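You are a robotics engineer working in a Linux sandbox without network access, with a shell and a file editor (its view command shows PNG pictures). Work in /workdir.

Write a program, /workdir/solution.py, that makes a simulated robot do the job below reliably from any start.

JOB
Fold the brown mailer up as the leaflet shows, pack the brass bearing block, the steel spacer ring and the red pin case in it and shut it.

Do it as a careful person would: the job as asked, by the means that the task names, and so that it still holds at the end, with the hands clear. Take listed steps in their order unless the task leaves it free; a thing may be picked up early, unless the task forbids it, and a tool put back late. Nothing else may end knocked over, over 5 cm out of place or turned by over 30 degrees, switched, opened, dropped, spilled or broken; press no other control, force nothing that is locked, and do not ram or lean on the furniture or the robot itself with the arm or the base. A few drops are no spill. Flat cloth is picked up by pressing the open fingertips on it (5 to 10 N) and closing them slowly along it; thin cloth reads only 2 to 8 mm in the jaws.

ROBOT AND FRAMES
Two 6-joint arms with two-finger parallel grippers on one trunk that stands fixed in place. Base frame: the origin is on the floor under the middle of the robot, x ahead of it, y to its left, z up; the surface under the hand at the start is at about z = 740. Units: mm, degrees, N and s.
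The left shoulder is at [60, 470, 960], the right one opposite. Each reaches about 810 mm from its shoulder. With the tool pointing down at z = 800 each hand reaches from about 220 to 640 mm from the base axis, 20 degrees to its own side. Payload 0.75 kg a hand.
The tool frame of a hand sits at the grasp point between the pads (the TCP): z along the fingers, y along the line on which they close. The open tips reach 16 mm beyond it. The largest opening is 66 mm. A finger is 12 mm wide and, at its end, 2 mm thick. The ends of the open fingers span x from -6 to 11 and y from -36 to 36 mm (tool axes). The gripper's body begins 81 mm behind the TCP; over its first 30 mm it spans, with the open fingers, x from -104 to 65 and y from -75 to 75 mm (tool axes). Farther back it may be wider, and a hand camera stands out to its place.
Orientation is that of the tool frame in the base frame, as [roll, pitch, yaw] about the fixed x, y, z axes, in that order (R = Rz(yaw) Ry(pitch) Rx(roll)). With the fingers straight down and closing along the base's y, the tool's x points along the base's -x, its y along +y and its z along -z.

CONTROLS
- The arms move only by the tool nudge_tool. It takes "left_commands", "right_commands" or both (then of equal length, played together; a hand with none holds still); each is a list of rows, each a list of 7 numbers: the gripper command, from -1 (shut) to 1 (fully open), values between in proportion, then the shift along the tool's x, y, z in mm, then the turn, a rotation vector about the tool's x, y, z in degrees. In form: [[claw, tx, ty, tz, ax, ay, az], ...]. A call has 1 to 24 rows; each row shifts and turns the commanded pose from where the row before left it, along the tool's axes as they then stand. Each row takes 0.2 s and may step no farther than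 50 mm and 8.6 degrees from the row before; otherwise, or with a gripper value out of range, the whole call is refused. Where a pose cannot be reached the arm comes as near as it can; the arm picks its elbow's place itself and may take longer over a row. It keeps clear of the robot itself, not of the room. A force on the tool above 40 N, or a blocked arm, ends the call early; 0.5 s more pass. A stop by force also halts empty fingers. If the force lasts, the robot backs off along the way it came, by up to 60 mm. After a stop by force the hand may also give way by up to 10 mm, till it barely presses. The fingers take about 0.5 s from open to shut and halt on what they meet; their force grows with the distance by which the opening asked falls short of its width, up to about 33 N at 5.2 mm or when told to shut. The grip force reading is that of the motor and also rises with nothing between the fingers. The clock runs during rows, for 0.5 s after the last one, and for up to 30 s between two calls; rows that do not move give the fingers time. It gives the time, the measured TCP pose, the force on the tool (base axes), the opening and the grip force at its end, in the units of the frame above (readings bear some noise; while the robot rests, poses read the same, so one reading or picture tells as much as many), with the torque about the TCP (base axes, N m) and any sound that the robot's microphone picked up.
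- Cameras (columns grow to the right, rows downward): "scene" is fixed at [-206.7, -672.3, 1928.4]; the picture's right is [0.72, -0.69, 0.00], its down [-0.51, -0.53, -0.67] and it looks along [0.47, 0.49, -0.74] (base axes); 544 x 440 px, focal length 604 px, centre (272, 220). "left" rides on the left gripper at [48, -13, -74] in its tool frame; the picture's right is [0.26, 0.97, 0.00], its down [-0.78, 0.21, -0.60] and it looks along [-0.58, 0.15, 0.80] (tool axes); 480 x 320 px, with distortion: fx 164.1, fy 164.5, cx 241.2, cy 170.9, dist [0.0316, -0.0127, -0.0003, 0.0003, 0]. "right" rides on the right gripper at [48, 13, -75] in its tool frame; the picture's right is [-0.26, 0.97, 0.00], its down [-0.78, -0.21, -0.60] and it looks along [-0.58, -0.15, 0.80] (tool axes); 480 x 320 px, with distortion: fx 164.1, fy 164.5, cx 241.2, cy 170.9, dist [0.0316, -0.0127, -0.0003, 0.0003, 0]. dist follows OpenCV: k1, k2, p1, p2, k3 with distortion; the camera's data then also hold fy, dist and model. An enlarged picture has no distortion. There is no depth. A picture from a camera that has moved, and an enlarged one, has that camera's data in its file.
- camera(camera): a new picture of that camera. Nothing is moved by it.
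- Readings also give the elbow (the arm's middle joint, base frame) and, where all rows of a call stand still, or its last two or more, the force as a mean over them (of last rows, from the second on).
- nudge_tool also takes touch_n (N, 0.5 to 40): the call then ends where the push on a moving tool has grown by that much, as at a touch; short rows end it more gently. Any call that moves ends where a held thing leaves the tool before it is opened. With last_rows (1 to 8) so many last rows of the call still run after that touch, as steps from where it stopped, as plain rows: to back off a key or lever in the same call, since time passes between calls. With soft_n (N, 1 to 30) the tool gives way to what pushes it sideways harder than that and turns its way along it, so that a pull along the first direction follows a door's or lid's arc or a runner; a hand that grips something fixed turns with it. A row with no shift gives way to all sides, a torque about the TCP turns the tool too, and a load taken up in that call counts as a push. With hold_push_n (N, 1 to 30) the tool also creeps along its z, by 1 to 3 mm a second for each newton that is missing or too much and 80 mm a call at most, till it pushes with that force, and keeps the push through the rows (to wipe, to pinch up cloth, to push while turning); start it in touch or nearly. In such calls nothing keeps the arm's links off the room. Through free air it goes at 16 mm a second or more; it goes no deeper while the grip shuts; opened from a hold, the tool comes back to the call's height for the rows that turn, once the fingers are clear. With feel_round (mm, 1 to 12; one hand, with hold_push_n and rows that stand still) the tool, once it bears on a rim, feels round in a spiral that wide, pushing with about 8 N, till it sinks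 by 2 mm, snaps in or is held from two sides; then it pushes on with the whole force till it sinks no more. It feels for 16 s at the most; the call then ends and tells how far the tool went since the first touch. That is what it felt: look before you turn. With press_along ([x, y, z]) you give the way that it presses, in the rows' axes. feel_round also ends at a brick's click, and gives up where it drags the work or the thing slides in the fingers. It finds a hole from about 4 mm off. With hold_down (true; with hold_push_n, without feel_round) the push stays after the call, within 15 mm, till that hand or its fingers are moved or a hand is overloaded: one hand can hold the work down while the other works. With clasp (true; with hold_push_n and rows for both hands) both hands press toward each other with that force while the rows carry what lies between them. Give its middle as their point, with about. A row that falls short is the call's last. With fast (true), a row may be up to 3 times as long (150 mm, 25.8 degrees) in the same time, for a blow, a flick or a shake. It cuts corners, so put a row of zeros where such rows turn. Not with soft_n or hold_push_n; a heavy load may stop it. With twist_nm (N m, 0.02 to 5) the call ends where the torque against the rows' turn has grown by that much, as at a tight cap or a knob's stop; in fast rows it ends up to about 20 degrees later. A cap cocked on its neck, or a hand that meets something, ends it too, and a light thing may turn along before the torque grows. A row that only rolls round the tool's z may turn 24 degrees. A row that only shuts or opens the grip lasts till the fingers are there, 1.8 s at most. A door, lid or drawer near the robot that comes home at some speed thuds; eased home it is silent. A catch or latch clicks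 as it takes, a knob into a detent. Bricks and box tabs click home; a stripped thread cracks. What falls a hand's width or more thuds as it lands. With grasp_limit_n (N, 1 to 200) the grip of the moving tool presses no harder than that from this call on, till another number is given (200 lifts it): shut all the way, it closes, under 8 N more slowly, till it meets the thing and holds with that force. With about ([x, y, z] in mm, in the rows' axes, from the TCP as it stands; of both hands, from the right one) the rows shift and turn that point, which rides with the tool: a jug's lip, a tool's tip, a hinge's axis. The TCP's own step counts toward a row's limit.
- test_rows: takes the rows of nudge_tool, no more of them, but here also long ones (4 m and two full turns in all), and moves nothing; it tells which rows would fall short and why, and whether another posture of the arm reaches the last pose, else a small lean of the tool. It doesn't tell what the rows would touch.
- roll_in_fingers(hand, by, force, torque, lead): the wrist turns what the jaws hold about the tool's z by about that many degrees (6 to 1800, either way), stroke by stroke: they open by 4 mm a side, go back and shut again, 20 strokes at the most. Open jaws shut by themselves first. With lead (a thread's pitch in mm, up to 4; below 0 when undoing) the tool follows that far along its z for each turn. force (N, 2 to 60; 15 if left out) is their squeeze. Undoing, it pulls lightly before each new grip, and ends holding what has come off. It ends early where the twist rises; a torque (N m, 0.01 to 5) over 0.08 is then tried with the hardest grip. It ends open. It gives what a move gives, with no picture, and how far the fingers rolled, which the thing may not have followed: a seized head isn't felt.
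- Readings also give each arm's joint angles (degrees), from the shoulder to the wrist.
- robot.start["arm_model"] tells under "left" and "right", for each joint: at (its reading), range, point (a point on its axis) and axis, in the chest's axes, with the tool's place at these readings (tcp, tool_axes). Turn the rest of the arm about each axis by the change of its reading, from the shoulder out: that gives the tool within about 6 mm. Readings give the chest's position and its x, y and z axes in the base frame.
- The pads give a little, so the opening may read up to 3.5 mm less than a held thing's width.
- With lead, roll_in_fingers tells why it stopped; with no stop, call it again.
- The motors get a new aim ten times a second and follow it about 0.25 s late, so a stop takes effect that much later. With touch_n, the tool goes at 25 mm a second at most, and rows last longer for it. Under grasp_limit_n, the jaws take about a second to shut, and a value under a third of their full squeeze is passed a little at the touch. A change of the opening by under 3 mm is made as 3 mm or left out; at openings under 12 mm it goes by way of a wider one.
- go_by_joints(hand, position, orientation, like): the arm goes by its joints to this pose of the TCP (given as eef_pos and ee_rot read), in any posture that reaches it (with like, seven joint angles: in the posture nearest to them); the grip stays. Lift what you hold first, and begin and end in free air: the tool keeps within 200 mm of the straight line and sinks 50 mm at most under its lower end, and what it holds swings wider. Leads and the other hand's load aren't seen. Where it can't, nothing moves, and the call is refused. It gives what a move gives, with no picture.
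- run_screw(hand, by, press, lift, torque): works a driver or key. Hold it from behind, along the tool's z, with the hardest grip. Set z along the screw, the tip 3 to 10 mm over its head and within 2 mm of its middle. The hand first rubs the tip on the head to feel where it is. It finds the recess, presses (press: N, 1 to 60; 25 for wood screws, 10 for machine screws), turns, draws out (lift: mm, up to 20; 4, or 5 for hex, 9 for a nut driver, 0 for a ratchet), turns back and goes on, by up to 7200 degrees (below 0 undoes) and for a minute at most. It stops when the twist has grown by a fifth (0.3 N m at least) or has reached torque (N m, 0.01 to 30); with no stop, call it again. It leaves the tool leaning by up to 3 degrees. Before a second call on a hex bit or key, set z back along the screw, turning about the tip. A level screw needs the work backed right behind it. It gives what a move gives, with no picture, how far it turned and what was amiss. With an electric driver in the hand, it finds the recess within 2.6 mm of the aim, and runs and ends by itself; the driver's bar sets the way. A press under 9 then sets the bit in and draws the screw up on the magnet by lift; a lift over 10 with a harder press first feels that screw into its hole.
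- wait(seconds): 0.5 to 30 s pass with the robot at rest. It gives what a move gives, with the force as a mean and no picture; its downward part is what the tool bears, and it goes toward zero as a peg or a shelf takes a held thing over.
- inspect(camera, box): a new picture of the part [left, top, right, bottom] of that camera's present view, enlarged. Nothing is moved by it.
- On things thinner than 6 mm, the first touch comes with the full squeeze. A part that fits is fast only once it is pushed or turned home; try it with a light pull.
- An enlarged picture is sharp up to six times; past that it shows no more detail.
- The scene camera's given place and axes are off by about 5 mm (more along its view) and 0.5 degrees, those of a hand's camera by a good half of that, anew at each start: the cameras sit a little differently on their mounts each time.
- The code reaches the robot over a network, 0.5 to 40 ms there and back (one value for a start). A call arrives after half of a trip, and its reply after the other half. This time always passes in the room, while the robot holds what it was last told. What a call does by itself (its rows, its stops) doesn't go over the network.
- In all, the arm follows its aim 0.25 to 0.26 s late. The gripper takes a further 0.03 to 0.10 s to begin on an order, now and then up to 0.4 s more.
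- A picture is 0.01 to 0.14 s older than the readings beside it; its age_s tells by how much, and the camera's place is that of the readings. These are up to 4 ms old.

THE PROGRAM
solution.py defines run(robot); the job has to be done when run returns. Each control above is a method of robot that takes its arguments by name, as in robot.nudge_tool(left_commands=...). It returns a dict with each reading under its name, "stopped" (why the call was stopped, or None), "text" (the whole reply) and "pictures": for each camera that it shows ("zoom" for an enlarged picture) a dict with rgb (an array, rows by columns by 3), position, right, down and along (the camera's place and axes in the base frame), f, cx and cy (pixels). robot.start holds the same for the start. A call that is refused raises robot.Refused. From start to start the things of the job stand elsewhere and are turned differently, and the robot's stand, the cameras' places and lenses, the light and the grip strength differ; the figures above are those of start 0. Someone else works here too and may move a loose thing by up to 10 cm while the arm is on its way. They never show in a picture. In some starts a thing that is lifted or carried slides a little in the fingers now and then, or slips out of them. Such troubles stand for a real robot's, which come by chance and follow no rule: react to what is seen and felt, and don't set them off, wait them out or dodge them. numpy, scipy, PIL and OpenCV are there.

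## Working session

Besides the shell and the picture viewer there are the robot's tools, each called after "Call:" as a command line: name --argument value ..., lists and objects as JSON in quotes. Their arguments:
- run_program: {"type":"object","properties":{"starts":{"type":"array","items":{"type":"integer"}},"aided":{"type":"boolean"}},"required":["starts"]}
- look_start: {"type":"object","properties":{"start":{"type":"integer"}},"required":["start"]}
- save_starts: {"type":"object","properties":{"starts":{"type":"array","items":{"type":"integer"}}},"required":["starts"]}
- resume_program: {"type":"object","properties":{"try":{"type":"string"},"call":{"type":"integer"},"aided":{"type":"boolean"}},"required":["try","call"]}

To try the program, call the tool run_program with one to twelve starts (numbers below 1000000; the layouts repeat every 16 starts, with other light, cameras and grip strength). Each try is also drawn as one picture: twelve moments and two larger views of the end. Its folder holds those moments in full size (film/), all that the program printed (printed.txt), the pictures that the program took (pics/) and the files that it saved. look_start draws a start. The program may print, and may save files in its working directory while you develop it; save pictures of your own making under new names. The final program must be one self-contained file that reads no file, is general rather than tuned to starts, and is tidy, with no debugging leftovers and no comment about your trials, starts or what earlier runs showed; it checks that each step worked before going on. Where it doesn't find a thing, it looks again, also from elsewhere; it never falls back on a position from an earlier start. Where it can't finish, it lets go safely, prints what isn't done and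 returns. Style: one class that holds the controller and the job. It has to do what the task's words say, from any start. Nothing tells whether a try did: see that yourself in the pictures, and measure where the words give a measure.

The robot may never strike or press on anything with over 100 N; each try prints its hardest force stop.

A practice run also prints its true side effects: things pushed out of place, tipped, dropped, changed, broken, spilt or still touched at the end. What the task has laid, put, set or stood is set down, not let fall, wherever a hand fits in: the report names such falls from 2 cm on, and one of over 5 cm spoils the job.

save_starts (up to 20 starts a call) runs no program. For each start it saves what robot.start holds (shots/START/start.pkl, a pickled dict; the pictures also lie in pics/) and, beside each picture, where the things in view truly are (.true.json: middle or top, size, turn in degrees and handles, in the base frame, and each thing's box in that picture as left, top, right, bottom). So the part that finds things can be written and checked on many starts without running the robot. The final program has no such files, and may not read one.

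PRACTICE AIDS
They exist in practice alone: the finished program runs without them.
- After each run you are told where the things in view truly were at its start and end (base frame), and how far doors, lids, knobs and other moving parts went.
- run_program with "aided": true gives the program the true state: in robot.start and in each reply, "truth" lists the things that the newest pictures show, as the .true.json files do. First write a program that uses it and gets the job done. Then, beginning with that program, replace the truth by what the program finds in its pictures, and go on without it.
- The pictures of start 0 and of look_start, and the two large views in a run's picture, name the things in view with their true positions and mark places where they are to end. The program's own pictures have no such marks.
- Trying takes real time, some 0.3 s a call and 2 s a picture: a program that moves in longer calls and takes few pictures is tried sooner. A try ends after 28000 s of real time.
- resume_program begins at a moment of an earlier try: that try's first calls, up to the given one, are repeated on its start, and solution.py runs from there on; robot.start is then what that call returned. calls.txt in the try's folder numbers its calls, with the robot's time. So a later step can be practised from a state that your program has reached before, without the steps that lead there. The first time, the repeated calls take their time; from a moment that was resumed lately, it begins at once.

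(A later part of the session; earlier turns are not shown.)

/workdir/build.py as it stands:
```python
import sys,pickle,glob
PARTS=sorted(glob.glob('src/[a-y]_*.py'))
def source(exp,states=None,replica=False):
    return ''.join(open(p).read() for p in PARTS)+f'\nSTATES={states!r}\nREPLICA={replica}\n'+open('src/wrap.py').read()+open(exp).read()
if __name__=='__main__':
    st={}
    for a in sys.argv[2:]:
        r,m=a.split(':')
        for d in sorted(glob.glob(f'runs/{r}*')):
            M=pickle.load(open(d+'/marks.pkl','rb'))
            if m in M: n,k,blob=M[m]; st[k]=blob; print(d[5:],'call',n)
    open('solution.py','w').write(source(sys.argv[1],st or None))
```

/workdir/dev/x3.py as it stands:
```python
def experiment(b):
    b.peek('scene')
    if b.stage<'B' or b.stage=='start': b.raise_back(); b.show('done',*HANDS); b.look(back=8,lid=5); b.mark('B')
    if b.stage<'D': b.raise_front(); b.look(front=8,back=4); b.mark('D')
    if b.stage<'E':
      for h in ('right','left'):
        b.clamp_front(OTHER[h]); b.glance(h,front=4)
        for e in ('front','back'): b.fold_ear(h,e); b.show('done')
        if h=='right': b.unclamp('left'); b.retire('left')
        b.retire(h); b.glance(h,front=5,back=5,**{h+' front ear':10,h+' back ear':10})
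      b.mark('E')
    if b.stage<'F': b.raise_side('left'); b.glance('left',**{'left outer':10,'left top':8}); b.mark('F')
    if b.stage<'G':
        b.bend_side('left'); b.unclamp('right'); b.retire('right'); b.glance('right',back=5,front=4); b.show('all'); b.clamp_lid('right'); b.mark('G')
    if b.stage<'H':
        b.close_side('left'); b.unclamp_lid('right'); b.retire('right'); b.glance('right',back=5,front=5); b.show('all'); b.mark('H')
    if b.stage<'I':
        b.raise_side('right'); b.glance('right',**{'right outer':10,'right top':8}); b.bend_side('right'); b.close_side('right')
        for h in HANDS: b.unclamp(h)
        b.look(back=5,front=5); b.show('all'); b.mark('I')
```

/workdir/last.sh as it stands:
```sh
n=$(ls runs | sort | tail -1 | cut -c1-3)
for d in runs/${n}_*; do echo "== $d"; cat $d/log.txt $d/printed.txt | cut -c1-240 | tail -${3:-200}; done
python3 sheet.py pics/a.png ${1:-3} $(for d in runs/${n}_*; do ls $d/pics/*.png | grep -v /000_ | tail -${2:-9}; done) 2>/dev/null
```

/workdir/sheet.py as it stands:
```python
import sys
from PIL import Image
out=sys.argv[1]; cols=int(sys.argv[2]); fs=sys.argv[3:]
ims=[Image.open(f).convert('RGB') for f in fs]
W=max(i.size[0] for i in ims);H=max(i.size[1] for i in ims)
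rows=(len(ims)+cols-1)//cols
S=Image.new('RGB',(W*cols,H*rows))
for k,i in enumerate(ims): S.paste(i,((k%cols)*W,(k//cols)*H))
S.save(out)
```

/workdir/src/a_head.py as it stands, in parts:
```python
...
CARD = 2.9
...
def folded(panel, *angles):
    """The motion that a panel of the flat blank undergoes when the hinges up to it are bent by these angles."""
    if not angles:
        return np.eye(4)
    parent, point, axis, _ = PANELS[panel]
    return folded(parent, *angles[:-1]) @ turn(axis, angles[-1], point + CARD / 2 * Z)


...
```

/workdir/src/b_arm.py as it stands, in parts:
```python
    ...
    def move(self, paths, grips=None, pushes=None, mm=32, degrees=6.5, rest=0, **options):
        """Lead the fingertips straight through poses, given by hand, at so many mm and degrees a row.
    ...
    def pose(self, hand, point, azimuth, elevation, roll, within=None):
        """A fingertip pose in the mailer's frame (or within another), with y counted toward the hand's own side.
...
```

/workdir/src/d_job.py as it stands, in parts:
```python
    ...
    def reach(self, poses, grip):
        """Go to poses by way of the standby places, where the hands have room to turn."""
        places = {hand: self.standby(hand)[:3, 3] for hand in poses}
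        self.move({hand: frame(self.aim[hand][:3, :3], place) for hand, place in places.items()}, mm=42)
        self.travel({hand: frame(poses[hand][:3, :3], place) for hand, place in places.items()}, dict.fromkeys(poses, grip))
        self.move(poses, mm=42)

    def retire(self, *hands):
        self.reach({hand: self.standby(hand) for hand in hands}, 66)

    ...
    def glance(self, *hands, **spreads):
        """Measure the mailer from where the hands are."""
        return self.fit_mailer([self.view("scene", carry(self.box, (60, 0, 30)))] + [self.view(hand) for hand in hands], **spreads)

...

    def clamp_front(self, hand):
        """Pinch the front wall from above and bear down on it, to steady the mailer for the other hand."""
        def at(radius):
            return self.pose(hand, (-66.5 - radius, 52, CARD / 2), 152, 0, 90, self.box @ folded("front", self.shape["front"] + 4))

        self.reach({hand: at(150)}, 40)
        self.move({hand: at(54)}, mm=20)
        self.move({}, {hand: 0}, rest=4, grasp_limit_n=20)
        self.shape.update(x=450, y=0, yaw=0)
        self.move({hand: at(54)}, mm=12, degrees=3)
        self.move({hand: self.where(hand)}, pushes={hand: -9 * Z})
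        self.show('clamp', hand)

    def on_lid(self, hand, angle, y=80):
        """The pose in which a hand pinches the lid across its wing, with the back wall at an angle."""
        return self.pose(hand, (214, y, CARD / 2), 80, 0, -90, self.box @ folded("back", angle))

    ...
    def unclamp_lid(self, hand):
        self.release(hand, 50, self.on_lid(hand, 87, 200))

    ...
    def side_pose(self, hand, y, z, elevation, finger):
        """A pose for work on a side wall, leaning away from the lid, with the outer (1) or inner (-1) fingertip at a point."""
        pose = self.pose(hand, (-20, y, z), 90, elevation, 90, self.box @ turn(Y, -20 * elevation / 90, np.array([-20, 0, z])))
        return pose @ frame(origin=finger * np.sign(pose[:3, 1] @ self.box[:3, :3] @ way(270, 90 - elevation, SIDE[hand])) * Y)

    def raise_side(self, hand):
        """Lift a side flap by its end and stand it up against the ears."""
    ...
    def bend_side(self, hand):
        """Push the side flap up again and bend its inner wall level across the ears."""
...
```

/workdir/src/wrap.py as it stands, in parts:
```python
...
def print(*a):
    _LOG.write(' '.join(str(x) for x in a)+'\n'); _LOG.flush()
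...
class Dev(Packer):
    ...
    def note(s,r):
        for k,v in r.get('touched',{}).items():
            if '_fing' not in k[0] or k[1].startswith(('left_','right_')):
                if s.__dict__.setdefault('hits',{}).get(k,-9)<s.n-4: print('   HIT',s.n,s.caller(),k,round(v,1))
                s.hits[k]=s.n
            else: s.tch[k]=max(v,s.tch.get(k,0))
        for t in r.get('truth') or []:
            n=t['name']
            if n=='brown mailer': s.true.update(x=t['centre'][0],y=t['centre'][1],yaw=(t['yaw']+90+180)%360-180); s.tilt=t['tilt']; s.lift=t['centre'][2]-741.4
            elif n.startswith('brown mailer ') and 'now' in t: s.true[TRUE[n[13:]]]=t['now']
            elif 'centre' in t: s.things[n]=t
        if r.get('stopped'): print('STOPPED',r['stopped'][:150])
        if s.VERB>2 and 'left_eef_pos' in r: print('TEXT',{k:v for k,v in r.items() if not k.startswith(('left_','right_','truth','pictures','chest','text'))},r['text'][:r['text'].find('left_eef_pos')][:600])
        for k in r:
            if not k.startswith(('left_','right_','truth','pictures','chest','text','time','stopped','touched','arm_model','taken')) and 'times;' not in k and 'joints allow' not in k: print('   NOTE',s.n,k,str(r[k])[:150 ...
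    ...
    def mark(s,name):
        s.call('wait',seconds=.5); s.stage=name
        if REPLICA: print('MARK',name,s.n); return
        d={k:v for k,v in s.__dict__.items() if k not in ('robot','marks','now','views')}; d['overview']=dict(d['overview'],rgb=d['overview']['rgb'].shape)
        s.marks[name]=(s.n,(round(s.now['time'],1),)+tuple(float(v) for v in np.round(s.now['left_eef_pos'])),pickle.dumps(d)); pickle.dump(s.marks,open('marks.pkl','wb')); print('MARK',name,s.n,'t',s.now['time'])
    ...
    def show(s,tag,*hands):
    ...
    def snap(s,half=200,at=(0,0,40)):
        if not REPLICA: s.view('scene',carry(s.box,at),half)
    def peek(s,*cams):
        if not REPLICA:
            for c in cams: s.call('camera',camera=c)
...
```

```bash
cd /workdir && bash last.sh 3 3
```

```text
== runs/030_start0
224 flat      l[-15 90 83] e[5.1 2.6 2.7] f[-4 10 5] g66 box(-2,-2,-1) F85 B70 lfe92 lbe96 lw8 lO90 lT37 lI51 rfe80 rbe79
230 fit x 448(+3~0) y -4(+2~0) yaw -1(-0~0) B 69(-1~0) F 87(+2~1)
230 all       box(-3,-2,0) F85 B70 lfe90 lbe95 lw8 lO90 lT37 lI52 rfe80 rbe79
237 lid       r[65 -79 151] e[1.2 0.8 2. ] f[7 3 4] g2 box(-6,-4,-1) lid3 lbe90
MARK G 238 t 405.2
240 66        l[-17 89 78] e[2.7 -0.6 3.7] f[-5 8 2] g66 box(-6,-4,-1) lT42 lI53
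242 60        l[-16 84 64] e[3.5 -3.8 4.1] f[-2 3 4] g62 box(-6,-4,-1) F84 lT49 lI60
244 48        l[-19 87 49] e[1.4 -2.1 2.7] f[1 -2 5] g48 box(-6,-4,-1) lT58 lI73
246 35        l[-21 92 35] e[-0.8 -2.4 0.3] f[-1 1 4] g36 box(-6,-4,-1) lO88 lI92
248 23        l[-20 96 31] e[0.1 -4.2 0.5] f[3 -4 3] g23 box(-5,-4,-1) lI105
250 shut      l[-20 101 29] e[-0.3 -3.7 -0.2] f[7 -11 -1] g8 box(-5,-5,-1) lO90 lT60 lI119
251 down      l[-20 101 29] e[0.4 -0.2 0.1] f[-4 6 20] g8 box(-5,-5,-1) 
258 fit x 447(+4~0) y -8(+1~0) yaw -2(+0~0) B 90(+1~0) F 85(+2~1)
258 all       box(-4,-1,-0) F83 B89 lfe90 lbe90 lw8 lO90 lT61 lI119 rfe80 rbe79
MARK H 259 t 425.8
264 edge      l[-19 105 28] e[0.2 0.1 -0.6] f[-1 8 15] g8 r[-20 -228  6] e[0.4 -4. -1.5] f[-1 -10 -2] g66 box(-3,-2,1) lid1
266 pried     l[-19 105 28] e[0.3 -0.6 -0.8] f[-4 9 15] g8 r[-26 -184  95] e[-6.3 11.1 0.7] f[2 0 -6] g66 box(-3,-2,1) rT4
270 fit x 447(+2~0) y -9(+1~0) yaw -1(+0~0) rO 3(+3~1) rT -1(-5~2)
271 scoop     r[-24 -207  30] e[0.3 -1.7 -0.6] f[-6 -2 4] g66 box(-2,-1,-0) rO3 rT8 rI4
272 up        r[-22 -71 145] e[2.2 -1.2 0.2] f[-7 -7 2] g66 box(-2,-1,-0) rfe90 rO90 rT14 rI8
277 fit x 449(+4~0) y -8(+1~0) yaw -1(+0~0) rO 46(-44~1) rT 7(+1~1)
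279 flat      r[-15 -90 83] e[5. -2.9 3. ] f[-6 -9 3] g65 box(-4,-1,-0) B87 rbe90 rT68 rI17
281 66        r[-14 -90 80] e[5.5 0.4 5.7] f[-4 -7 4] g66 box(-4,-1,-0) rT70 rI20
283 60        r[-15 -86 66] e[5.1 1.9 5.8] f[-2 -4 6] g60 box(-4,-1,-0) rT74 rI32
285 48        r[-19 -88 50] e[1. 1.4 4.1] f[2 1 6] g48 box(-4,-1,-0) rT78 rI50
287 35        r[-20 -93 38] e[0.2 1.9 2.7] f[1 2 6] g33 box(-4,-1,-0) rT80 rI70
289 23        r[-20 -98 32] e[-0.2 2.7 1.6] f[3 5 2] g23 box(-4,-1,-0) rI83
291 shut      r[-20 -103  32] e[0.2 2.1 3.2] f[7 10 1] g8 box(-4,-1,-0) rT69 rI111
292 down      r[-20 -103  32] e[-0.5 -0.1 -0.5] f[1 2 16] g8 box(-4,-1,-0) 
   NOTE 293 left hand out of reach, approached as far as the arm can row 1 (row 1: the arm can't take that pose from this posture; short by 0.0 mm and 4.0 degrees)
last):
  File "solution.py", line 924, in run
    try: experiment(b)
         ~~~~~~~~~~^^^
  File "solution.py", line 946, in experiment
    for h in HANDS: b.unclamp(h)
                    ~~~~~~~~~^^^
  File "solution.py", line 779, in unclamp
    self.release(hand, 32, self.shifted(hand, (-12, 0, 90)))
    ~~~~~~~~~~~~^^^^^^^^^^^^^^^^^^^^^^^^^^^^^^^^^^^^^^^^^^^^
  File "solution.py", line 773, in release
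    self.move({hand: [self.aim[hand]] * 3 + list(path)}, {hand: opening}, pushes={hand: [bearing] * 2 + [0 * Z] * (1 + len(path))})
    ~~~~~~~~~^^^^^^^^^^^^^^^^^^^^^^^^^^^^^^^^^^^^^^^^^^^^^^^^^^^^^^^^^^^^^^^^^^^^^^^^^^^^^^^^^^^^^^^^^^^^^^^^^^^^^^^^^^^^^^^^^^^^^^
  File "solution.py", line 289, in move
    raise Trouble(f"a move was stopped: {stop}")
<run_path>.Trouble: a move was stopped: row 1 (row 1: the arm can't take that pose from this posture; short by 0.0 mm and 4.0 degrees)

time 470.6
```

```bash
cd /workdir && cat > dev/x4.py <<'E'
def experiment(b):
    hand='left'; b.peek('scene')
    squeeze = ((123, 74, 66), (118, 58, 60), (113, 43, 48), (112, 32, 35), (112, 27, 23))
    b.move({hand: [b.side_pose(hand, y, z, 90, o / 2) for y,z,o in squeeze]}, {hand: [o for y,z,o in squeeze]}, mm=5); b.peek('scene'); b.show('all',hand)
    b.move({hand: b.side_pose(hand, 105, 30, 90, 0)}, {hand: 0}, rest=6, grasp_limit_n=4); b.peek('scene'); b.show('4N',hand); print(b.now['left_gripper_force'],b.now['left_grip_width'])
    for z in (24,18,12):
        b.move({hand: b.side_pose(hand, 105, z, 90, 0)}, mm=2); b.peek('scene'); b.show(f'z{z}',hand); print(b.now['left_gripper_force'],b.now['left_grip_width'])
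    b.snap(100,(0,100,30))
    b.move({},{hand:20},rest=2); b.peek('scene'); b.show('open',hand)
    b.move({hand: b.side_pose(hand, 105, 34, 90, 0)}); b.peek('scene'); b.show('up',hand)
    b.move({}, {hand: 0}, rest=6, grasp_limit_n=9); b.peek('scene'); b.show('9N',hand)
    for z in (28,20,12):
        b.move({hand: b.side_pose(hand, 105, z, 90, 0)}, mm=2); b.peek('scene'); b.show(f'z{z}',hand); print(b.now['left_gripper_force'],b.now['left_grip_width'])
    b.move({},{hand:30},rest=2); b.peek('scene'); b.show('open',hand)
E
python3 build.py dev/x4.py 030:G
```

```text
030_start0 call 238
```

Call:
resume_program --try "030_start0" --call 238 --aided true

```text
start 0: the program ran to its end; ended at 426 s after 26 calls; force stops 0; side effects: sample box lid is still touched; sample box left inner is still touched; picture: runs/031_start0/film.png
truly, at the start (base frame, mm): brown mailer middle [324.0, 143.0, 741.0], turned -124.0 degrees; brass bearing block middle [541.0, -389.0, 748.0], turned 105.0 degrees; brown mailer inside top [327.0, 141.0, 743.0], turned -124.0 degrees; steel spacer ring middle [658.0, 450.0, 748.0], turned 159.0 degrees; red pin case middle [645.0, 238.0, 749.0], turned -63.0 degrees; brown mailer right back ear middle [331.0, -26.0, 741.0], turned to 0.0 degrees (shut 90.0, open 0.0); brown mailer right lid wing middle [423.0, -76.0, 741.0], turned to 0.0 degrees (shut 90.0, open 0.0); brown mailer right outer wall middle [242.0, 23.0, 741.0], turned to -0.0 degrees (shut 90.0, open 0.0); brown mailer back wall middle [409.0, 85.0, 741.0], turned to -0.0 degrees (shut 90.0, open 0.0); brown mailer right wall top middle [219.0, -9.0, 741.0], turned to 0.0 degrees (shut 90.0, open 0.0); brown mailer lid middle [492.0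, 28.0, 741.0], turned to -0.0 degrees (shut 90.0, open 0.0); brown mailer right inner wall middle [197.0, -42.0, 741.0], turned to 0.0 degrees (shut 90.0, open 0.0); brown mailer left front ear middle [316.0, 312.0, 741.0], turned to -0.0 degrees (shut 90.0, open 0.0); brown mailer left outer wall middle [406.0, 263.0, 741.0], turned to 0.0 degrees (shut 90.0, open 0.0); brown mailer left wall top middle [428.0, 296.0, 741.0], turned to 0.0 degrees (shut 90.0, open 0.0); brown mailer left inner wall middle [450.0, 328.0, 741.0], turned to 0.0 degrees (shut 90.0, open 0.0)
truly, at the end (base frame, mm): brown mailer middle [445.0, -7.0, 741.0], turned -93.0 degrees; brass bearing block middle [541.0, -389.0, 748.0], turned 105.0 degrees; brown mailer inside top [449.0, -8.0, 743.0], turned -93.0 degrees; steel spacer ring middle [658.0, 450.0, 748.0], turned 159.0 degrees; red pin case middle [645.0, 238.0, 749.0], turned -63.0 degrees; brown mailer left front ear middle [410.0, 100.0, 780.0], turned to 89.6 degrees (shut 90.0, open 0.0); brown mailer left outer wall middle [451.0, 101.0, 778.0], turned to 89.7 degrees (shut 90.0, open 0.0); brown mailer left inner wall middle [451.0, 88.0, 783.0], turned to 114.4 degrees (shut 90.0, open 0.0); brown mailer right lid wing middle [503.0, -135.0, 880.0], turned to 0.1 degrees (shut 90.0, open 0.0); brown mailer left wall top middle [451.0, 98.0, 817.0], turned to 53.7 degrees (shut 90.0, open 0.0); brown mailer left back ear middle [487.0, 95.0, 777.0], turned to 89.6 degrees (shut 90.0, open 0.0); brown mailer lid middle [510.0, -11.0, 879.0], turned to 1.5 degrees (shut 90.0, open 0.0); brown mailer front wall middle [374.0, -3.0, 777.0], turned to 82.9 degrees (shut 90.0, open 0.0); brown mailer right back ear middle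 [476.0, -120.0, 777.0], turned to 78.9 degrees (shut 90.0, open 0.0); brown mailer tuck flap middle [507.0, -11.0, 977.0], turned to 0.0 degrees (shut 90.0, open 0.0); brown mailer left lid wing middle [513.0, 113.0, 880.0], turned to 8.0 degrees (shut 90.0, open 0.0)
truly, parts that move: brown mailer right back ear turns from 90 (shut) to 0 (open) degrees: 0 at the start, 0 to 79.1 on the way, 78.9 at the end; brown mailer right lid wing turns from 90 (shut) to 0 (open) degrees: 0 at the start, 0 to 0.1 on the way, 0.1 at the end; brown mailer right outer wall turns from 90 (shut) to 0 (open) degrees: -0 at the start, -0 to -0 on the way, 0 at the end; brown mailer back wall turns from 90 (shut) to 0 (open) degrees: -0 at the start, -0 to 88.8 on the way, 88.8 at the end; brown mailer right wall top turns from 90 (shut) to 0 (open) degrees: 0 at the start, 0 to 0 on the way, 0 at the end; brown mailer lid turns from 90 (shut) to 0 (open) degrees: -0 at the start, -0.8 to 3 on the way, 1.5 at the end; brown mailer right inner wall turns from 90 (shut) to 0 (open) degrees: 0 at the start, -0.1 to 0 on the way, -0.1 at the end; brown mailer left front ear turns from 90 (shut) to 0 (open) degrees: -0 at the start, -0 to 92.3 on the way, 89.6 at the end
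```

```bash
cd /workdir && bash last.sh 3 3
```

```text
== runs/031_start0
241 all       l[-20 96 29] e[0.5 -4.9 1.5] f[3 -6 2] g23 box(-6,-4,-1) F82 B89 lid3 lfe90 lbe90 lw8 lO90 lT47 lI118 rfe80 rbe79
243 4N        l[-22 101 27] e[-2. -3.5 -2.6] f[5 -9 0] g12 box(-7,-4,-1) lT53 lI122
4.7 11.8
245 z24       l[-21 102 26] e[-0.8 -2.8 1.6] f[-4 1 6] g11 box(-6,-3,-1) lT56
3.0 11.3
247 z18       l[-21 102 20] e[-0.6 -2.7 1.8] f[-2 1 6] g11 box(-6,-3,-1) lI121
2.8 11.1
249 z12       l[-19 103 14] e[0.7 -1.9 2.4] f[-5 5 6] g9 box(-6,-4,-1) lT60
3.7 9.3
252 open      l[-19 103 15] e[0.7 -2.3 2.6] f[2 -1 -1] g20 box(-6,-4,-1) lT56 lI118
254 up        l[-23 105 29] e[-3.3 -0.2 -5.2] f[1 -3 -5] g20 box(-6,-3,-2) lT54 lI120
256 9N        l[-23 105 31] e[-3. -0.4 -3.4] f[2 -5 0] g9 box(-6,-2,-2) tilt2 lT60
258 z28       l[-21 104 27] e[-1.2 -0.9 -0.6] f[-1 -1 6] g9 box(-4,-3,-2) 
9.3 8.7
260 z20       l[-19 104 26] e[0.8 -1.3 6.5] f[-5 4 14] g9 box(-3,-3,-2) 
9.5 8.7
262 z12       l[-17 103 20] e[2.5 -1.7 8.5] f[-5 4 16] g9 box(-3,-3,-2) 
10.3 9.0
264 open      l[-18 102 20] e[2.4 -2.6 8.4] f[1 -2 -1] g30 box(-3,-3,-2) lT54 lI114
time 426.2
```

```bash
cd /workdir && python3 - <<'E'
p='/workdir/src/d_job.py'; s=open(p).read()
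i=s.index("    def clamp_front("); j=s.index("    def on_lid(")
s=s[:i]+'''    def on_front(self, hand, angle, radius=54):
        """The pose in which a hand pinches the front wall from above, with the wall at an angle."""
        return self.pose(hand, (-66.5 - radius, 52, CARD / 2), 152, 0, 90, self.box @ folded("front", angle))

    def clamp_front(self, hand, angle=85, **place):
        """Pinch the front wall, draw the mailer to a place, and bear down on it to steady it for the other hand."""
        self.reach({hand: self.on_front(hand, self.shape["front"], 150)}, 40)
        self.move({hand: self.on_front(hand, self.shape["front"])}, mm=20)
        self.move({}, {hand: 0}, rest=4, grasp_limit_n=20)
        self.shape.update(place)
        self.move({hand: self.on_front(hand, angle)}, mm=12, degrees=3)
        self.move({hand: self.aim[hand]}, pushes={hand: -9 * Z})
        self.shape["front"] = angle
        self.show('clamp', hand)

'''+s[j:]
open(p,'w').write(s)
E
sed -i "s/b.clamp_front(OTHER\[h\]); b.glance/b.clamp_front(OTHER[h],x=450,y=0,yaw=0); b.glance/" dev/x3.py
cat > dev/x4.py <<'E'
def experiment(b):
    hand='left'; b.peek('scene')
    squeeze = ((123, 74, 66), (118, 60, 60), (113, 46, 48), (112, 36, 35), (112, 32, 23))
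    b.move({hand: [b.side_pose(hand, y, z, 90, o / 2) for y,z,o in squeeze]}, {hand: [o for y,z,o in squeeze]}, mm=5); b.peek('scene'); b.show('all',hand)
    b.move({hand: b.side_pose(hand, 105, 32, 90, 0)}, {hand: 0}, rest=6, grasp_limit_n=5); b.peek('scene'); b.show('5N',hand)
    b.unclamp_lid('right'); b.retire('right'); b.shape.update({'left top':60,'left inner':120,'back':88}); b.glance('right',back=4,front=4); b.show('free',hand)
    b.clamp_front('right',92); b.peek('scene'); b.show('F90',hand); b.mark('K')
    for z in (26,20,14):
        b.move({hand: b.side_pose(hand, 105, z, 90, 0)}, mm=2); b.peek('scene'); b.show(f'z{z}',hand); print(b.now['left_gripper_force'],b.now['left_grip_width'])
    b.move({},{hand:20},rest=2); b.peek('scene'); b.show('open',hand)
    b.move({hand: b.side_pose(hand, 105, 34, 90, 0)}); b.peek('scene'); b.show('up',hand)
    b.move({}, {hand: 0}, rest=6, grasp_limit_n=9); b.peek('scene'); b.show('9N',hand)
    for z in (28,20,12):
        b.move({hand: b.side_pose(hand, 105, z, 90, 0)}, mm=2); b.peek('scene'); b.show(f'z{z}',hand); print(b.now['left_gripper_force'],b.now['left_grip_width'])
    b.move({},{hand:30},rest=2); b.peek('scene'); b.show('open',hand)
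E
python3 rs2.py dev/x4.py G | cut -c1-200 | head -8; python3 build.py dev/x4.py 030:G
```

```text
165 all       l[-19 98 33] e[1. -2.2 1.1] f[9 -13 -1] g23 box(-1,-0,-0) F87 B90 lid2 lfe89 lbe89 lw11 lO89 lT102 lI60 rfe78 rbe81
166 5N        l[-19 105 33] e[0.8 0.2 1.2] f[9 -13 -4] g9 box(-2,-0,0) lT90 lI90
171 free      l[-17 105 34] e[1.1 0.3 1.7] f[9 -12 -4] g9 box(0,0,0) B85 lid9
178 clamp     r[-66 -53 51] e[-1. -1.3 -4.6] f[3 4 11] g3 box(0,-0,0) F91
178 F90       l[-17 105 34] e[0.7 -0.1 2. ] f[7 -10 -3] g9 box(0,-0,0) 
MARK K 179
180 z26       l[-18 105 32] e[2.3 -0.2 6.3] f[0 0 12] g9 box(-0,-0,0) 
5.0 9.353724451667963
030_start0 call 238
```

Call:
resume_program --try "030_start0" --call 238 --aided true

```text
start 0: the program ran to its end; ended at 454 s after 41 calls; force stops 0; side effects: sample box front is still touched; sample box left inner is still touched; picture: runs/032_start0/film.png
truly, at the start (base frame, mm): brown mailer middle [324.0, 143.0, 741.0], turned -124.0 degrees; brass bearing block middle [541.0, -389.0, 748.0], turned 105.0 degrees; brown mailer inside top [327.0, 141.0, 743.0], turned -124.0 degrees; steel spacer ring middle [658.0, 450.0, 748.0], turned 159.0 degrees; red pin case middle [645.0, 238.0, 749.0], turned -63.0 degrees; brown mailer right back ear middle [331.0, -26.0, 741.0], turned to 0.0 degrees (shut 90.0, open 0.0); brown mailer right lid wing middle [423.0, -76.0, 741.0], turned to 0.0 degrees (shut 90.0, open 0.0); brown mailer right outer wall middle [242.0, 23.0, 741.0], turned to -0.0 degrees (shut 90.0, open 0.0); brown mailer back wall middle [409.0, 85.0, 741.0], turned to -0.0 degrees (shut 90.0, open 0.0); brown mailer right wall top middle [219.0, -9.0, 741.0], turned to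 0.0 degrees (shut 90.0, open 0.0); brown mailer lid middle [492.0, 28.0, 741.0], turned to -0.0 degrees (shut 90.0, open 0.0); brown mailer right inner wall middle [197.0, -42.0, 741.0], turned to 0.0 degrees (shut 90.0, open 0.0); brown mailer left front ear middle [316.0, 312.0, 741.0], turned to -0.0 degrees (shut 90.0, open 0.0); brown mailer left outer wall middle [406.0, 263.0, 741.0], turned to 0.0 degrees (shut 90.0, open 0.0); brown mailer left wall top middle [428.0, 296.0, 741.0], turned to 0.0 degrees (shut 90.0, open 0.0); brown mailer left inner wall middle [450.0, 328.0, 741.0], turned to 0.0 degrees (shut 90.0, open 0.0)
truly, at the end (base frame, mm): brown mailer middle [447.0, -8.0, 741.0], turned -92.0 degrees; brass bearing block middle [541.0, -389.0, 748.0], turned 105.0 degrees; brown mailer inside top [451.0, -8.0, 743.0], turned -92.0 degrees; steel spacer ring middle [658.0, 450.0, 748.0], turned 159.0 degrees; red pin case middle [645.0, 238.0, 749.0], turned -63.0 degrees; brown mailer left front ear middle [414.0, 98.0, 778.0], turned to 89.6 degrees (shut 90.0, open 0.0); brown mailer left outer wall middle [451.0, 100.0, 778.0], turned to 89.6 degrees (shut 90.0, open 0.0); brown mailer left inner wall middle [451.0, 87.0, 783.0], turned to 114.0 degrees (shut 90.0, open 0.0); brown mailer left wall top middle [451.0, 98.0, 817.0], turned to 53.8 degrees (shut 90.0, open 0.0); brown mailer right front ear middle [405.0, -117.0, 778.0], turned to 79.8 degrees (shut 90.0, open 0.0); brown mailer front wall middle [380.0, -6.0, 778.0], turned to 88.0 degrees (shut 90.0, open 0.0); brown mailer right back ear middle [481.0, -120.0, 778.0], turned to 78.9 degrees (shut 90.0, open 0.0); brown mailer right outer wall middle [442.0, -153.0, 742.0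], turned to 0.5 degrees (shut 90.0, open 0.0); brown mailer left lid wing middle [518.0, 114.0, 880.0], turned to 8.1 degrees (shut 90.0, open 0.0); brown mailer back wall middle [515.0, -10.0, 778.0], turned to 88.2 degrees (shut 90.0, open 0.0); brown mailer right wall top middle [441.0, -193.0, 742.0], turned to 0.1 degrees (shut 90.0, open 0.0)
truly, parts that move: brown mailer right back ear turns from 90 (shut) to 0 (open) degrees: 0 at the start, 0 to 79 on the way, 78.9 at the end; brown mailer right lid wing turns from 90 (shut) to 0 (open) degrees: 0 at the start, 0 to 0.1 on the way, 0.1 at the end; brown mailer right outer wall turns from 90 (shut) to 0 (open) degrees: -0 at the start, -0 to 0.8 on the way, 0.5 at the end; brown mailer back wall turns from 90 (shut) to 0 (open) degrees: -0 at the start, -0 to 88.6 on the way, 88.2 at the end; brown mailer right wall top turns from 90 (shut) to 0 (open) degrees: 0 at the start, 0 to 0.1 on the way, 0.1 at the end; brown mailer lid turns from 90 (shut) to 0 (open) degrees: -0 at the start, -0 to 3 on the way, 1 at the end; brown mailer right inner wall turns from 90 (shut) to 0 (open) degrees: 0 at the start, -0.1 to 0 on the way, -0.1 at the end; brown mailer left front ear turns from 90 (shut) to 0 (open) degrees: -0 at the start, -0 to 90 on the way, 89.6 at the end
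```

```bash
cd /workdir && bash last.sh 3 3
```

```text
== runs/032_start0
241 all       l[-19 97 33] e[0.7 -3.5 1.3] f[4 -8 0] g21 box(-6,-5,-1) F83 B88 lid3 lfe90 lbe90 lw8 lO90 lT54 lI111 rfe80 rbe79
243 5N        l[-21 102 31] e[-1. -2.9 -0.7] f[4 -7 0] g8 box(-6,-5,-1) lT58 lI122
250 fit x 447(+3~0) y -5(+1~0) yaw -2(+0~0) B 89(+1~0) F 83(+0~1)
250 free      l[-20 104 33] e[-0.5 -1.  0.7] f[2 -4 0] g8 box(-3,-1,-0) lid1
257 clamp     r[-68 -54 50] e[-3.3 -1.5 -5.7] f[2 4 12] g4 box(-0,2,1) lT60 lI120
258 F90       l[-17 107 34] e[2. 2.1 2. ] f[2 -2 -3] g8 box(-0,2,1) 
MARK K 259 t 439.0
261 z26       l[-17 106 31] e[2.8 1.1 5. ] f[-4 3 12] g8 box(-0,-0,1) 
25.0 8.1
263 z20       l[-15 105 31] e[4.6 0.2 10.8] f[-4 4 18] g8 box(1,-1,-0) 
25.4 8.1
265 z14       l[-14 104 32] e[6.4 -0.5 17.5] f[-9 8 25] g8 box(2,-2,-0) 
25.3 8.1
267 open      l[-15 103 31] e[5.3 -1.9 17.4] f[0 0 -1] g20 box(1,-2,-0) F85 lT55 lI116
269 up        l[-20 106 32] e[-0.2 0.5 -2.4] f[2 -3 -7] g20 box(-1,-1,1) F88 lI119
271 9N        l[-21 105 32] e[-0.6 -0. -1.7] f[6 -7 -1] g8 box(-1,-1,1) lT59
273 z28       l[-19 104 33] e[1.4 -0.8 4.6] f[-9 9 12] g8 box(-0,-2,-0) 
12.8 8.4
275 z20       l[-16 103 31] e[3.7 -1.5 10.9] f[-7 7 18] g9 box(-0,-3,-0) 
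13.9 8.8
277 z12       l[-14 104 25] e[5.7 -1.5 12.8] f[-7 6 20] g9 box(-0,-3,-0) lT61
13.9 8.9
279 open      l[-14 103 25] e[5.7 -2.2 12.5] f[1 -2 0] g31 box(-0,-3,-0) lT54 lI114
time 453.9
```

```bash
cd /workdir && python3 - <<'E'
p='/workdir/src/wrap.py'; s=open(p).read()
s=s.replace("        if r.get('stopped'): print(","        for w in ('click','sound','thud'):\n            if w in r.get('text',''): i=r['text'].find(w); print('   HEARD',s.n,r['text'][max(0,i-60):i+100].replace('\\n',' | ')); break\n        if r.get('stopped'): print(")
open(p,'w').write(s)
E
cat > dev/x4.py <<'E'
def experiment(b):
    hand='right'; b.peek('scene')
    if b.stage<'K':
        b.raise_side('right'); b.glance('right',**{'right outer':10,'right top':8}); b.bend_side('right')
        squeeze = ((123, 74, 66), (118, 60, 60), (113, 46, 48), (112, 38, 35), (112, 36, 23))
        b.move({hand: [b.side_pose(hand, y, z, 90, o / 2) for y,z,o in squeeze]}, {hand: [o for y,z,o in squeeze]}, mm=5); b.peek('scene'); b.show('all',hand); b.mark('K')
    b.move({hand: b.side_pose(hand, 112, 33, 90, 8)}, {hand: 16}, mm=2); b.peek('scene'); b.show('16',hand)
    b.move({hand: b.side_pose(hand, 105, 24, 90, 0)}, {hand: 0}, mm=1, grasp_limit_n=3); b.peek('scene'); b.show('3N',hand); print(b.now['right_gripper_force'],b.now['right_grip_width'])
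    b.move({hand: b.side_pose(hand, 105, 16, 90, 0)}, mm=2); b.peek('scene'); b.show('z16',hand); print(b.now['right_gripper_force'],b.now['right_grip_width'])
    b.move({},{hand:20},rest=2); b.peek('scene'); b.show('open',hand)
    b.move({hand: b.side_pose(hand, 105, 58, 90, 0)}); b.peek('scene'); b.show('up',hand)
    b.move({}, {hand: 0}, rest=6, grasp_limit_n=10); b.peek('scene'); b.show('10N',hand)
    for z in (45,35):
        b.move({hand: b.side_pose(hand, 105, z, 90, 0)}, mm=2); b.peek('scene'); b.show(f'z{z}',hand); print(b.now['right_gripper_force'],b.now['right_grip_width'])
    b.move({},{hand:30},rest=2); b.peek('scene'); b.show('open',hand)
E
python3 build.py dev/x4.py 030:H
```

```text
030_start0 call 259
```

Call:
resume_program --try "030_start0" --call 259 --aided true

```text
start 0: the program ran to its end; ended at 480 s after 42 calls; force stops 0; side effects: sample box right inner is still touched; sample box left side is still touched; sample box left inner is still touched; picture: runs/033_start0/film.png
truly, at the start (base frame, mm): brown mailer middle [324.0, 143.0, 741.0], turned -124.0 degrees; brass bearing block middle [541.0, -389.0, 748.0], turned 105.0 degrees; brown mailer inside top [327.0, 141.0, 743.0], turned -124.0 degrees; steel spacer ring middle [658.0, 450.0, 748.0], turned 159.0 degrees; red pin case middle [645.0, 238.0, 749.0], turned -63.0 degrees; brown mailer right back ear middle [331.0, -26.0, 741.0], turned to 0.0 degrees (shut 90.0, open 0.0); brown mailer right lid wing middle [423.0, -76.0, 741.0], turned to 0.0 degrees (shut 90.0, open 0.0); brown mailer right outer wall middle [242.0, 23.0, 741.0], turned to -0.0 degrees (shut 90.0, open 0.0); brown mailer back wall middle [409.0, 85.0, 741.0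], turned to -0.0 degrees (shut 90.0, open 0.0); brown mailer right wall top middle [219.0, -9.0, 741.0], turned to 0.0 degrees (shut 90.0, open 0.0); brown mailer lid middle [492.0, 28.0, 741.0], turned to -0.0 degrees (shut 90.0, open 0.0); brown mailer right inner wall middle [197.0, -42.0, 741.0], turned to 0.0 degrees (shut 90.0, open 0.0); brown mailer left front ear middle [316.0, 312.0, 741.0], turned to -0.0 degrees (shut 90.0, open 0.0); brown mailer left outer wall middle [406.0, 263.0, 741.0], turned to 0.0 degrees (shut 90.0, open 0.0); brown mailer left wall top middle [428.0, 296.0, 741.0], turned to 0.0 degrees (shut 90.0, open 0.0); brown mailer left inner wall middle [450.0, 328.0, 741.0], turned to 0.0 degrees (shut 90.0, open 0.0)
truly, at the end (base frame, mm): brown mailer middle [447.0, -9.0, 741.0], turned -90.0 degrees; brass bearing block middle [541.0, -389.0, 748.0], turned 105.0 degrees; brown mailer inside top [451.0, -9.0, 743.0], turned -90.0 degrees; steel spacer ring middle [658.0, 450.0, 748.0], turned 159.0 degrees; red pin case middle [645.0, 238.0, 749.0], turned -63.0 degrees; brown mailer left front ear middle [407.0, 96.0, 780.0], turned to 89.9 degrees (shut 90.0, open 0.0); brown mailer right front ear middle [406.0, -114.0, 780.0], turned to 89.5 degrees (shut 90.0, open 0.0); brown mailer left inner wall middle [447.0, 93.0, 782.0], turned to 118.3 degrees (shut 90.0, open 0.0); brown mailer left outer wall middle [447.0, 100.0, 778.0], turned to 90.3 degrees (shut 90.0, open 0.0); brown mailer right outer wall middle [447.0, -117.0, 778.0], turned to 89.6 degrees (shut 90.0, open 0.0); brown mailer right inner wall middle [447.0, -105.0, 782.0], turned to 109.1 degrees (shut 90.0, open 0.0); brown mailer right wall top middle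 [447.0, -114.0, 816.0], turned to 61.2 degrees (shut 90.0, open 0.0); brown mailer left wall top middle [447.0, 96.0, 816.0], turned to 61.4 degrees (shut 90.0, open 0.0); brown mailer left back ear middle [485.0, 96.0, 778.0], turned to 89.9 degrees (shut 90.0, open 0.0); brown mailer right back ear middle [485.0, -114.0, 778.0], turned to 89.6 degrees (shut 90.0, open 0.0); brown mailer front wall middle [376.0, -8.0, 778.0], turned to 83.5 degrees (shut 90.0, open 0.0)
truly, parts that move: brown mailer right back ear turns from 90 (shut) to 0 (open) degrees: 0 at the start, 0 to 90 on the way, 89.6 at the end; brown mailer right lid wing turns from 90 (shut) to 0 (open) degrees: 0 at the start, 0 to 0.1 on the way, 0.1 at the end; brown mailer right outer wall turns from 90 (shut) to 0 (open) degrees: -0 at the start, -0 to 90.3 on the way, 89.6 at the end; brown mailer back wall turns from 90 (shut) to 0 (open) degrees: -0 at the start, -0 to 89.1 on the way, 87.3 at the end; brown mailer right wall top turns from 90 (shut) to 0 (open) degrees: 0 at the start, 0 to 71.5 on the way, 61.2 at the end; brown mailer lid turns from 90 (shut) to 0 (open) degrees: -0 at the start, -0 to 3 on the way, 1 at the end; brown mailer right inner wall turns from 90 (shut) to 0 (open) degrees: 0 at the start, -1.6 to 118.7 on the way, 109.1 at the end; brown mailer left front ear turns from 90 (shut) to 0 (open) degrees: -0 at the start, -0 to 90 on the way, 89.9 at the end
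```

```bash
cd /workdir && bash last.sh 3 3
```

```text
== runs/033_start0
265 edge      l[-19 105 29] e[0.1 -0.6 -0.1] f[-2 8 15] g8 r[-20 -228  6] e[0. -3.8 -1.5] f[-3 -11 -2] g66 box(-3,-2,1) lid1
267 pried     l[-18 104 28] e[0.7 -1.1 -0.3] f[0 6 14] g8 r[-26 -185  96] e[-6. 10.9 1.4] f[2 0 -6] g66 box(-2,-2,1) rT4
271 fit x 448(+3~0) y -9(+1~0) yaw -1(-0~0) rO 0(+0~1) rT 3(-1~2)
272 scoop     r[-24 -207  30] e[0.2 -1.8 -1.1] f[-5 -3 5] g66 box(-3,-1,0) rO3 rT9 rI2
273 up        r[-21 -71 145] e[3.2 -2.  0.8] f[-8 -6 2] g66 box(-3,-1,0) rfe90 rO90 rT15 rI6
278 fit x 449(+4~0) y -8(+2~0) yaw -1(+0~0) rO 46(-44~1) rT 6(-1~1)
280 flat      r[-14 -89 84] e[5.8 -2.  3.6] f[-4 -9 4] g65 box(-4,-2,-0) B87 rbe90 rT68 rI16
282 all       r[-20 -99 37] e[-0.5 2.  1.1] f[7 9 -5] g26 box(-4,-1,-0) F84 B87 lfe90 lbe90 lw8 lO90 lT61 lI118 rfe90 rbe90 rO90 rT72 rI91
MARK K 283 t 464.9
285 16        r[-20 -101  36] e[-0.2 2.7 3.3] f[5 8 -3] g14 box(-4,-1,-0) rI102
287 3N        r[-19 -101  30] e[0.6 4. 6.3] f[-3 -2 8] g13 box(-4,-1,-0) rI104
5.2 13.4
289 z16       r[-18 -101  22] e[1.6 3.7 6.4] f[-1 0 8] g14 box(-4,-1,-0) 
3.6 13.9
291 open      r[-20 -104  17] e[-0.2 1.  0.7] f[0 0 4] g20 box(-4,-1,-0) rT69 rI106
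293 up        r[-21 -101  61] e[-0.7 4.5 3.3] f[2 4 -6] g20 box(-4,-2,-0) rT58 rI98
295 10N       r[-20 -103  63] e[0.1 2.3 4.9] f[2 3 -1] g9 box(-4,-2,-0) rT60 rI119
297 z45       r[-15 -103  55] e[4.8 1.9 10. ] f[-6 -5 13] g9 box(-2,-1,1) 
9.1 8.9
299 z35       r[-13 -102  48] e[6.7 2.7 12.7] f[-1 -1 14] g9 box(-2,-1,1) 
9.6 9.0
301 open      r[-16 -106  36] e[3.7 -1.5 0.8] f[-1 -2 4] g30 box(-2,-1,1) rI109
time 480.2
```

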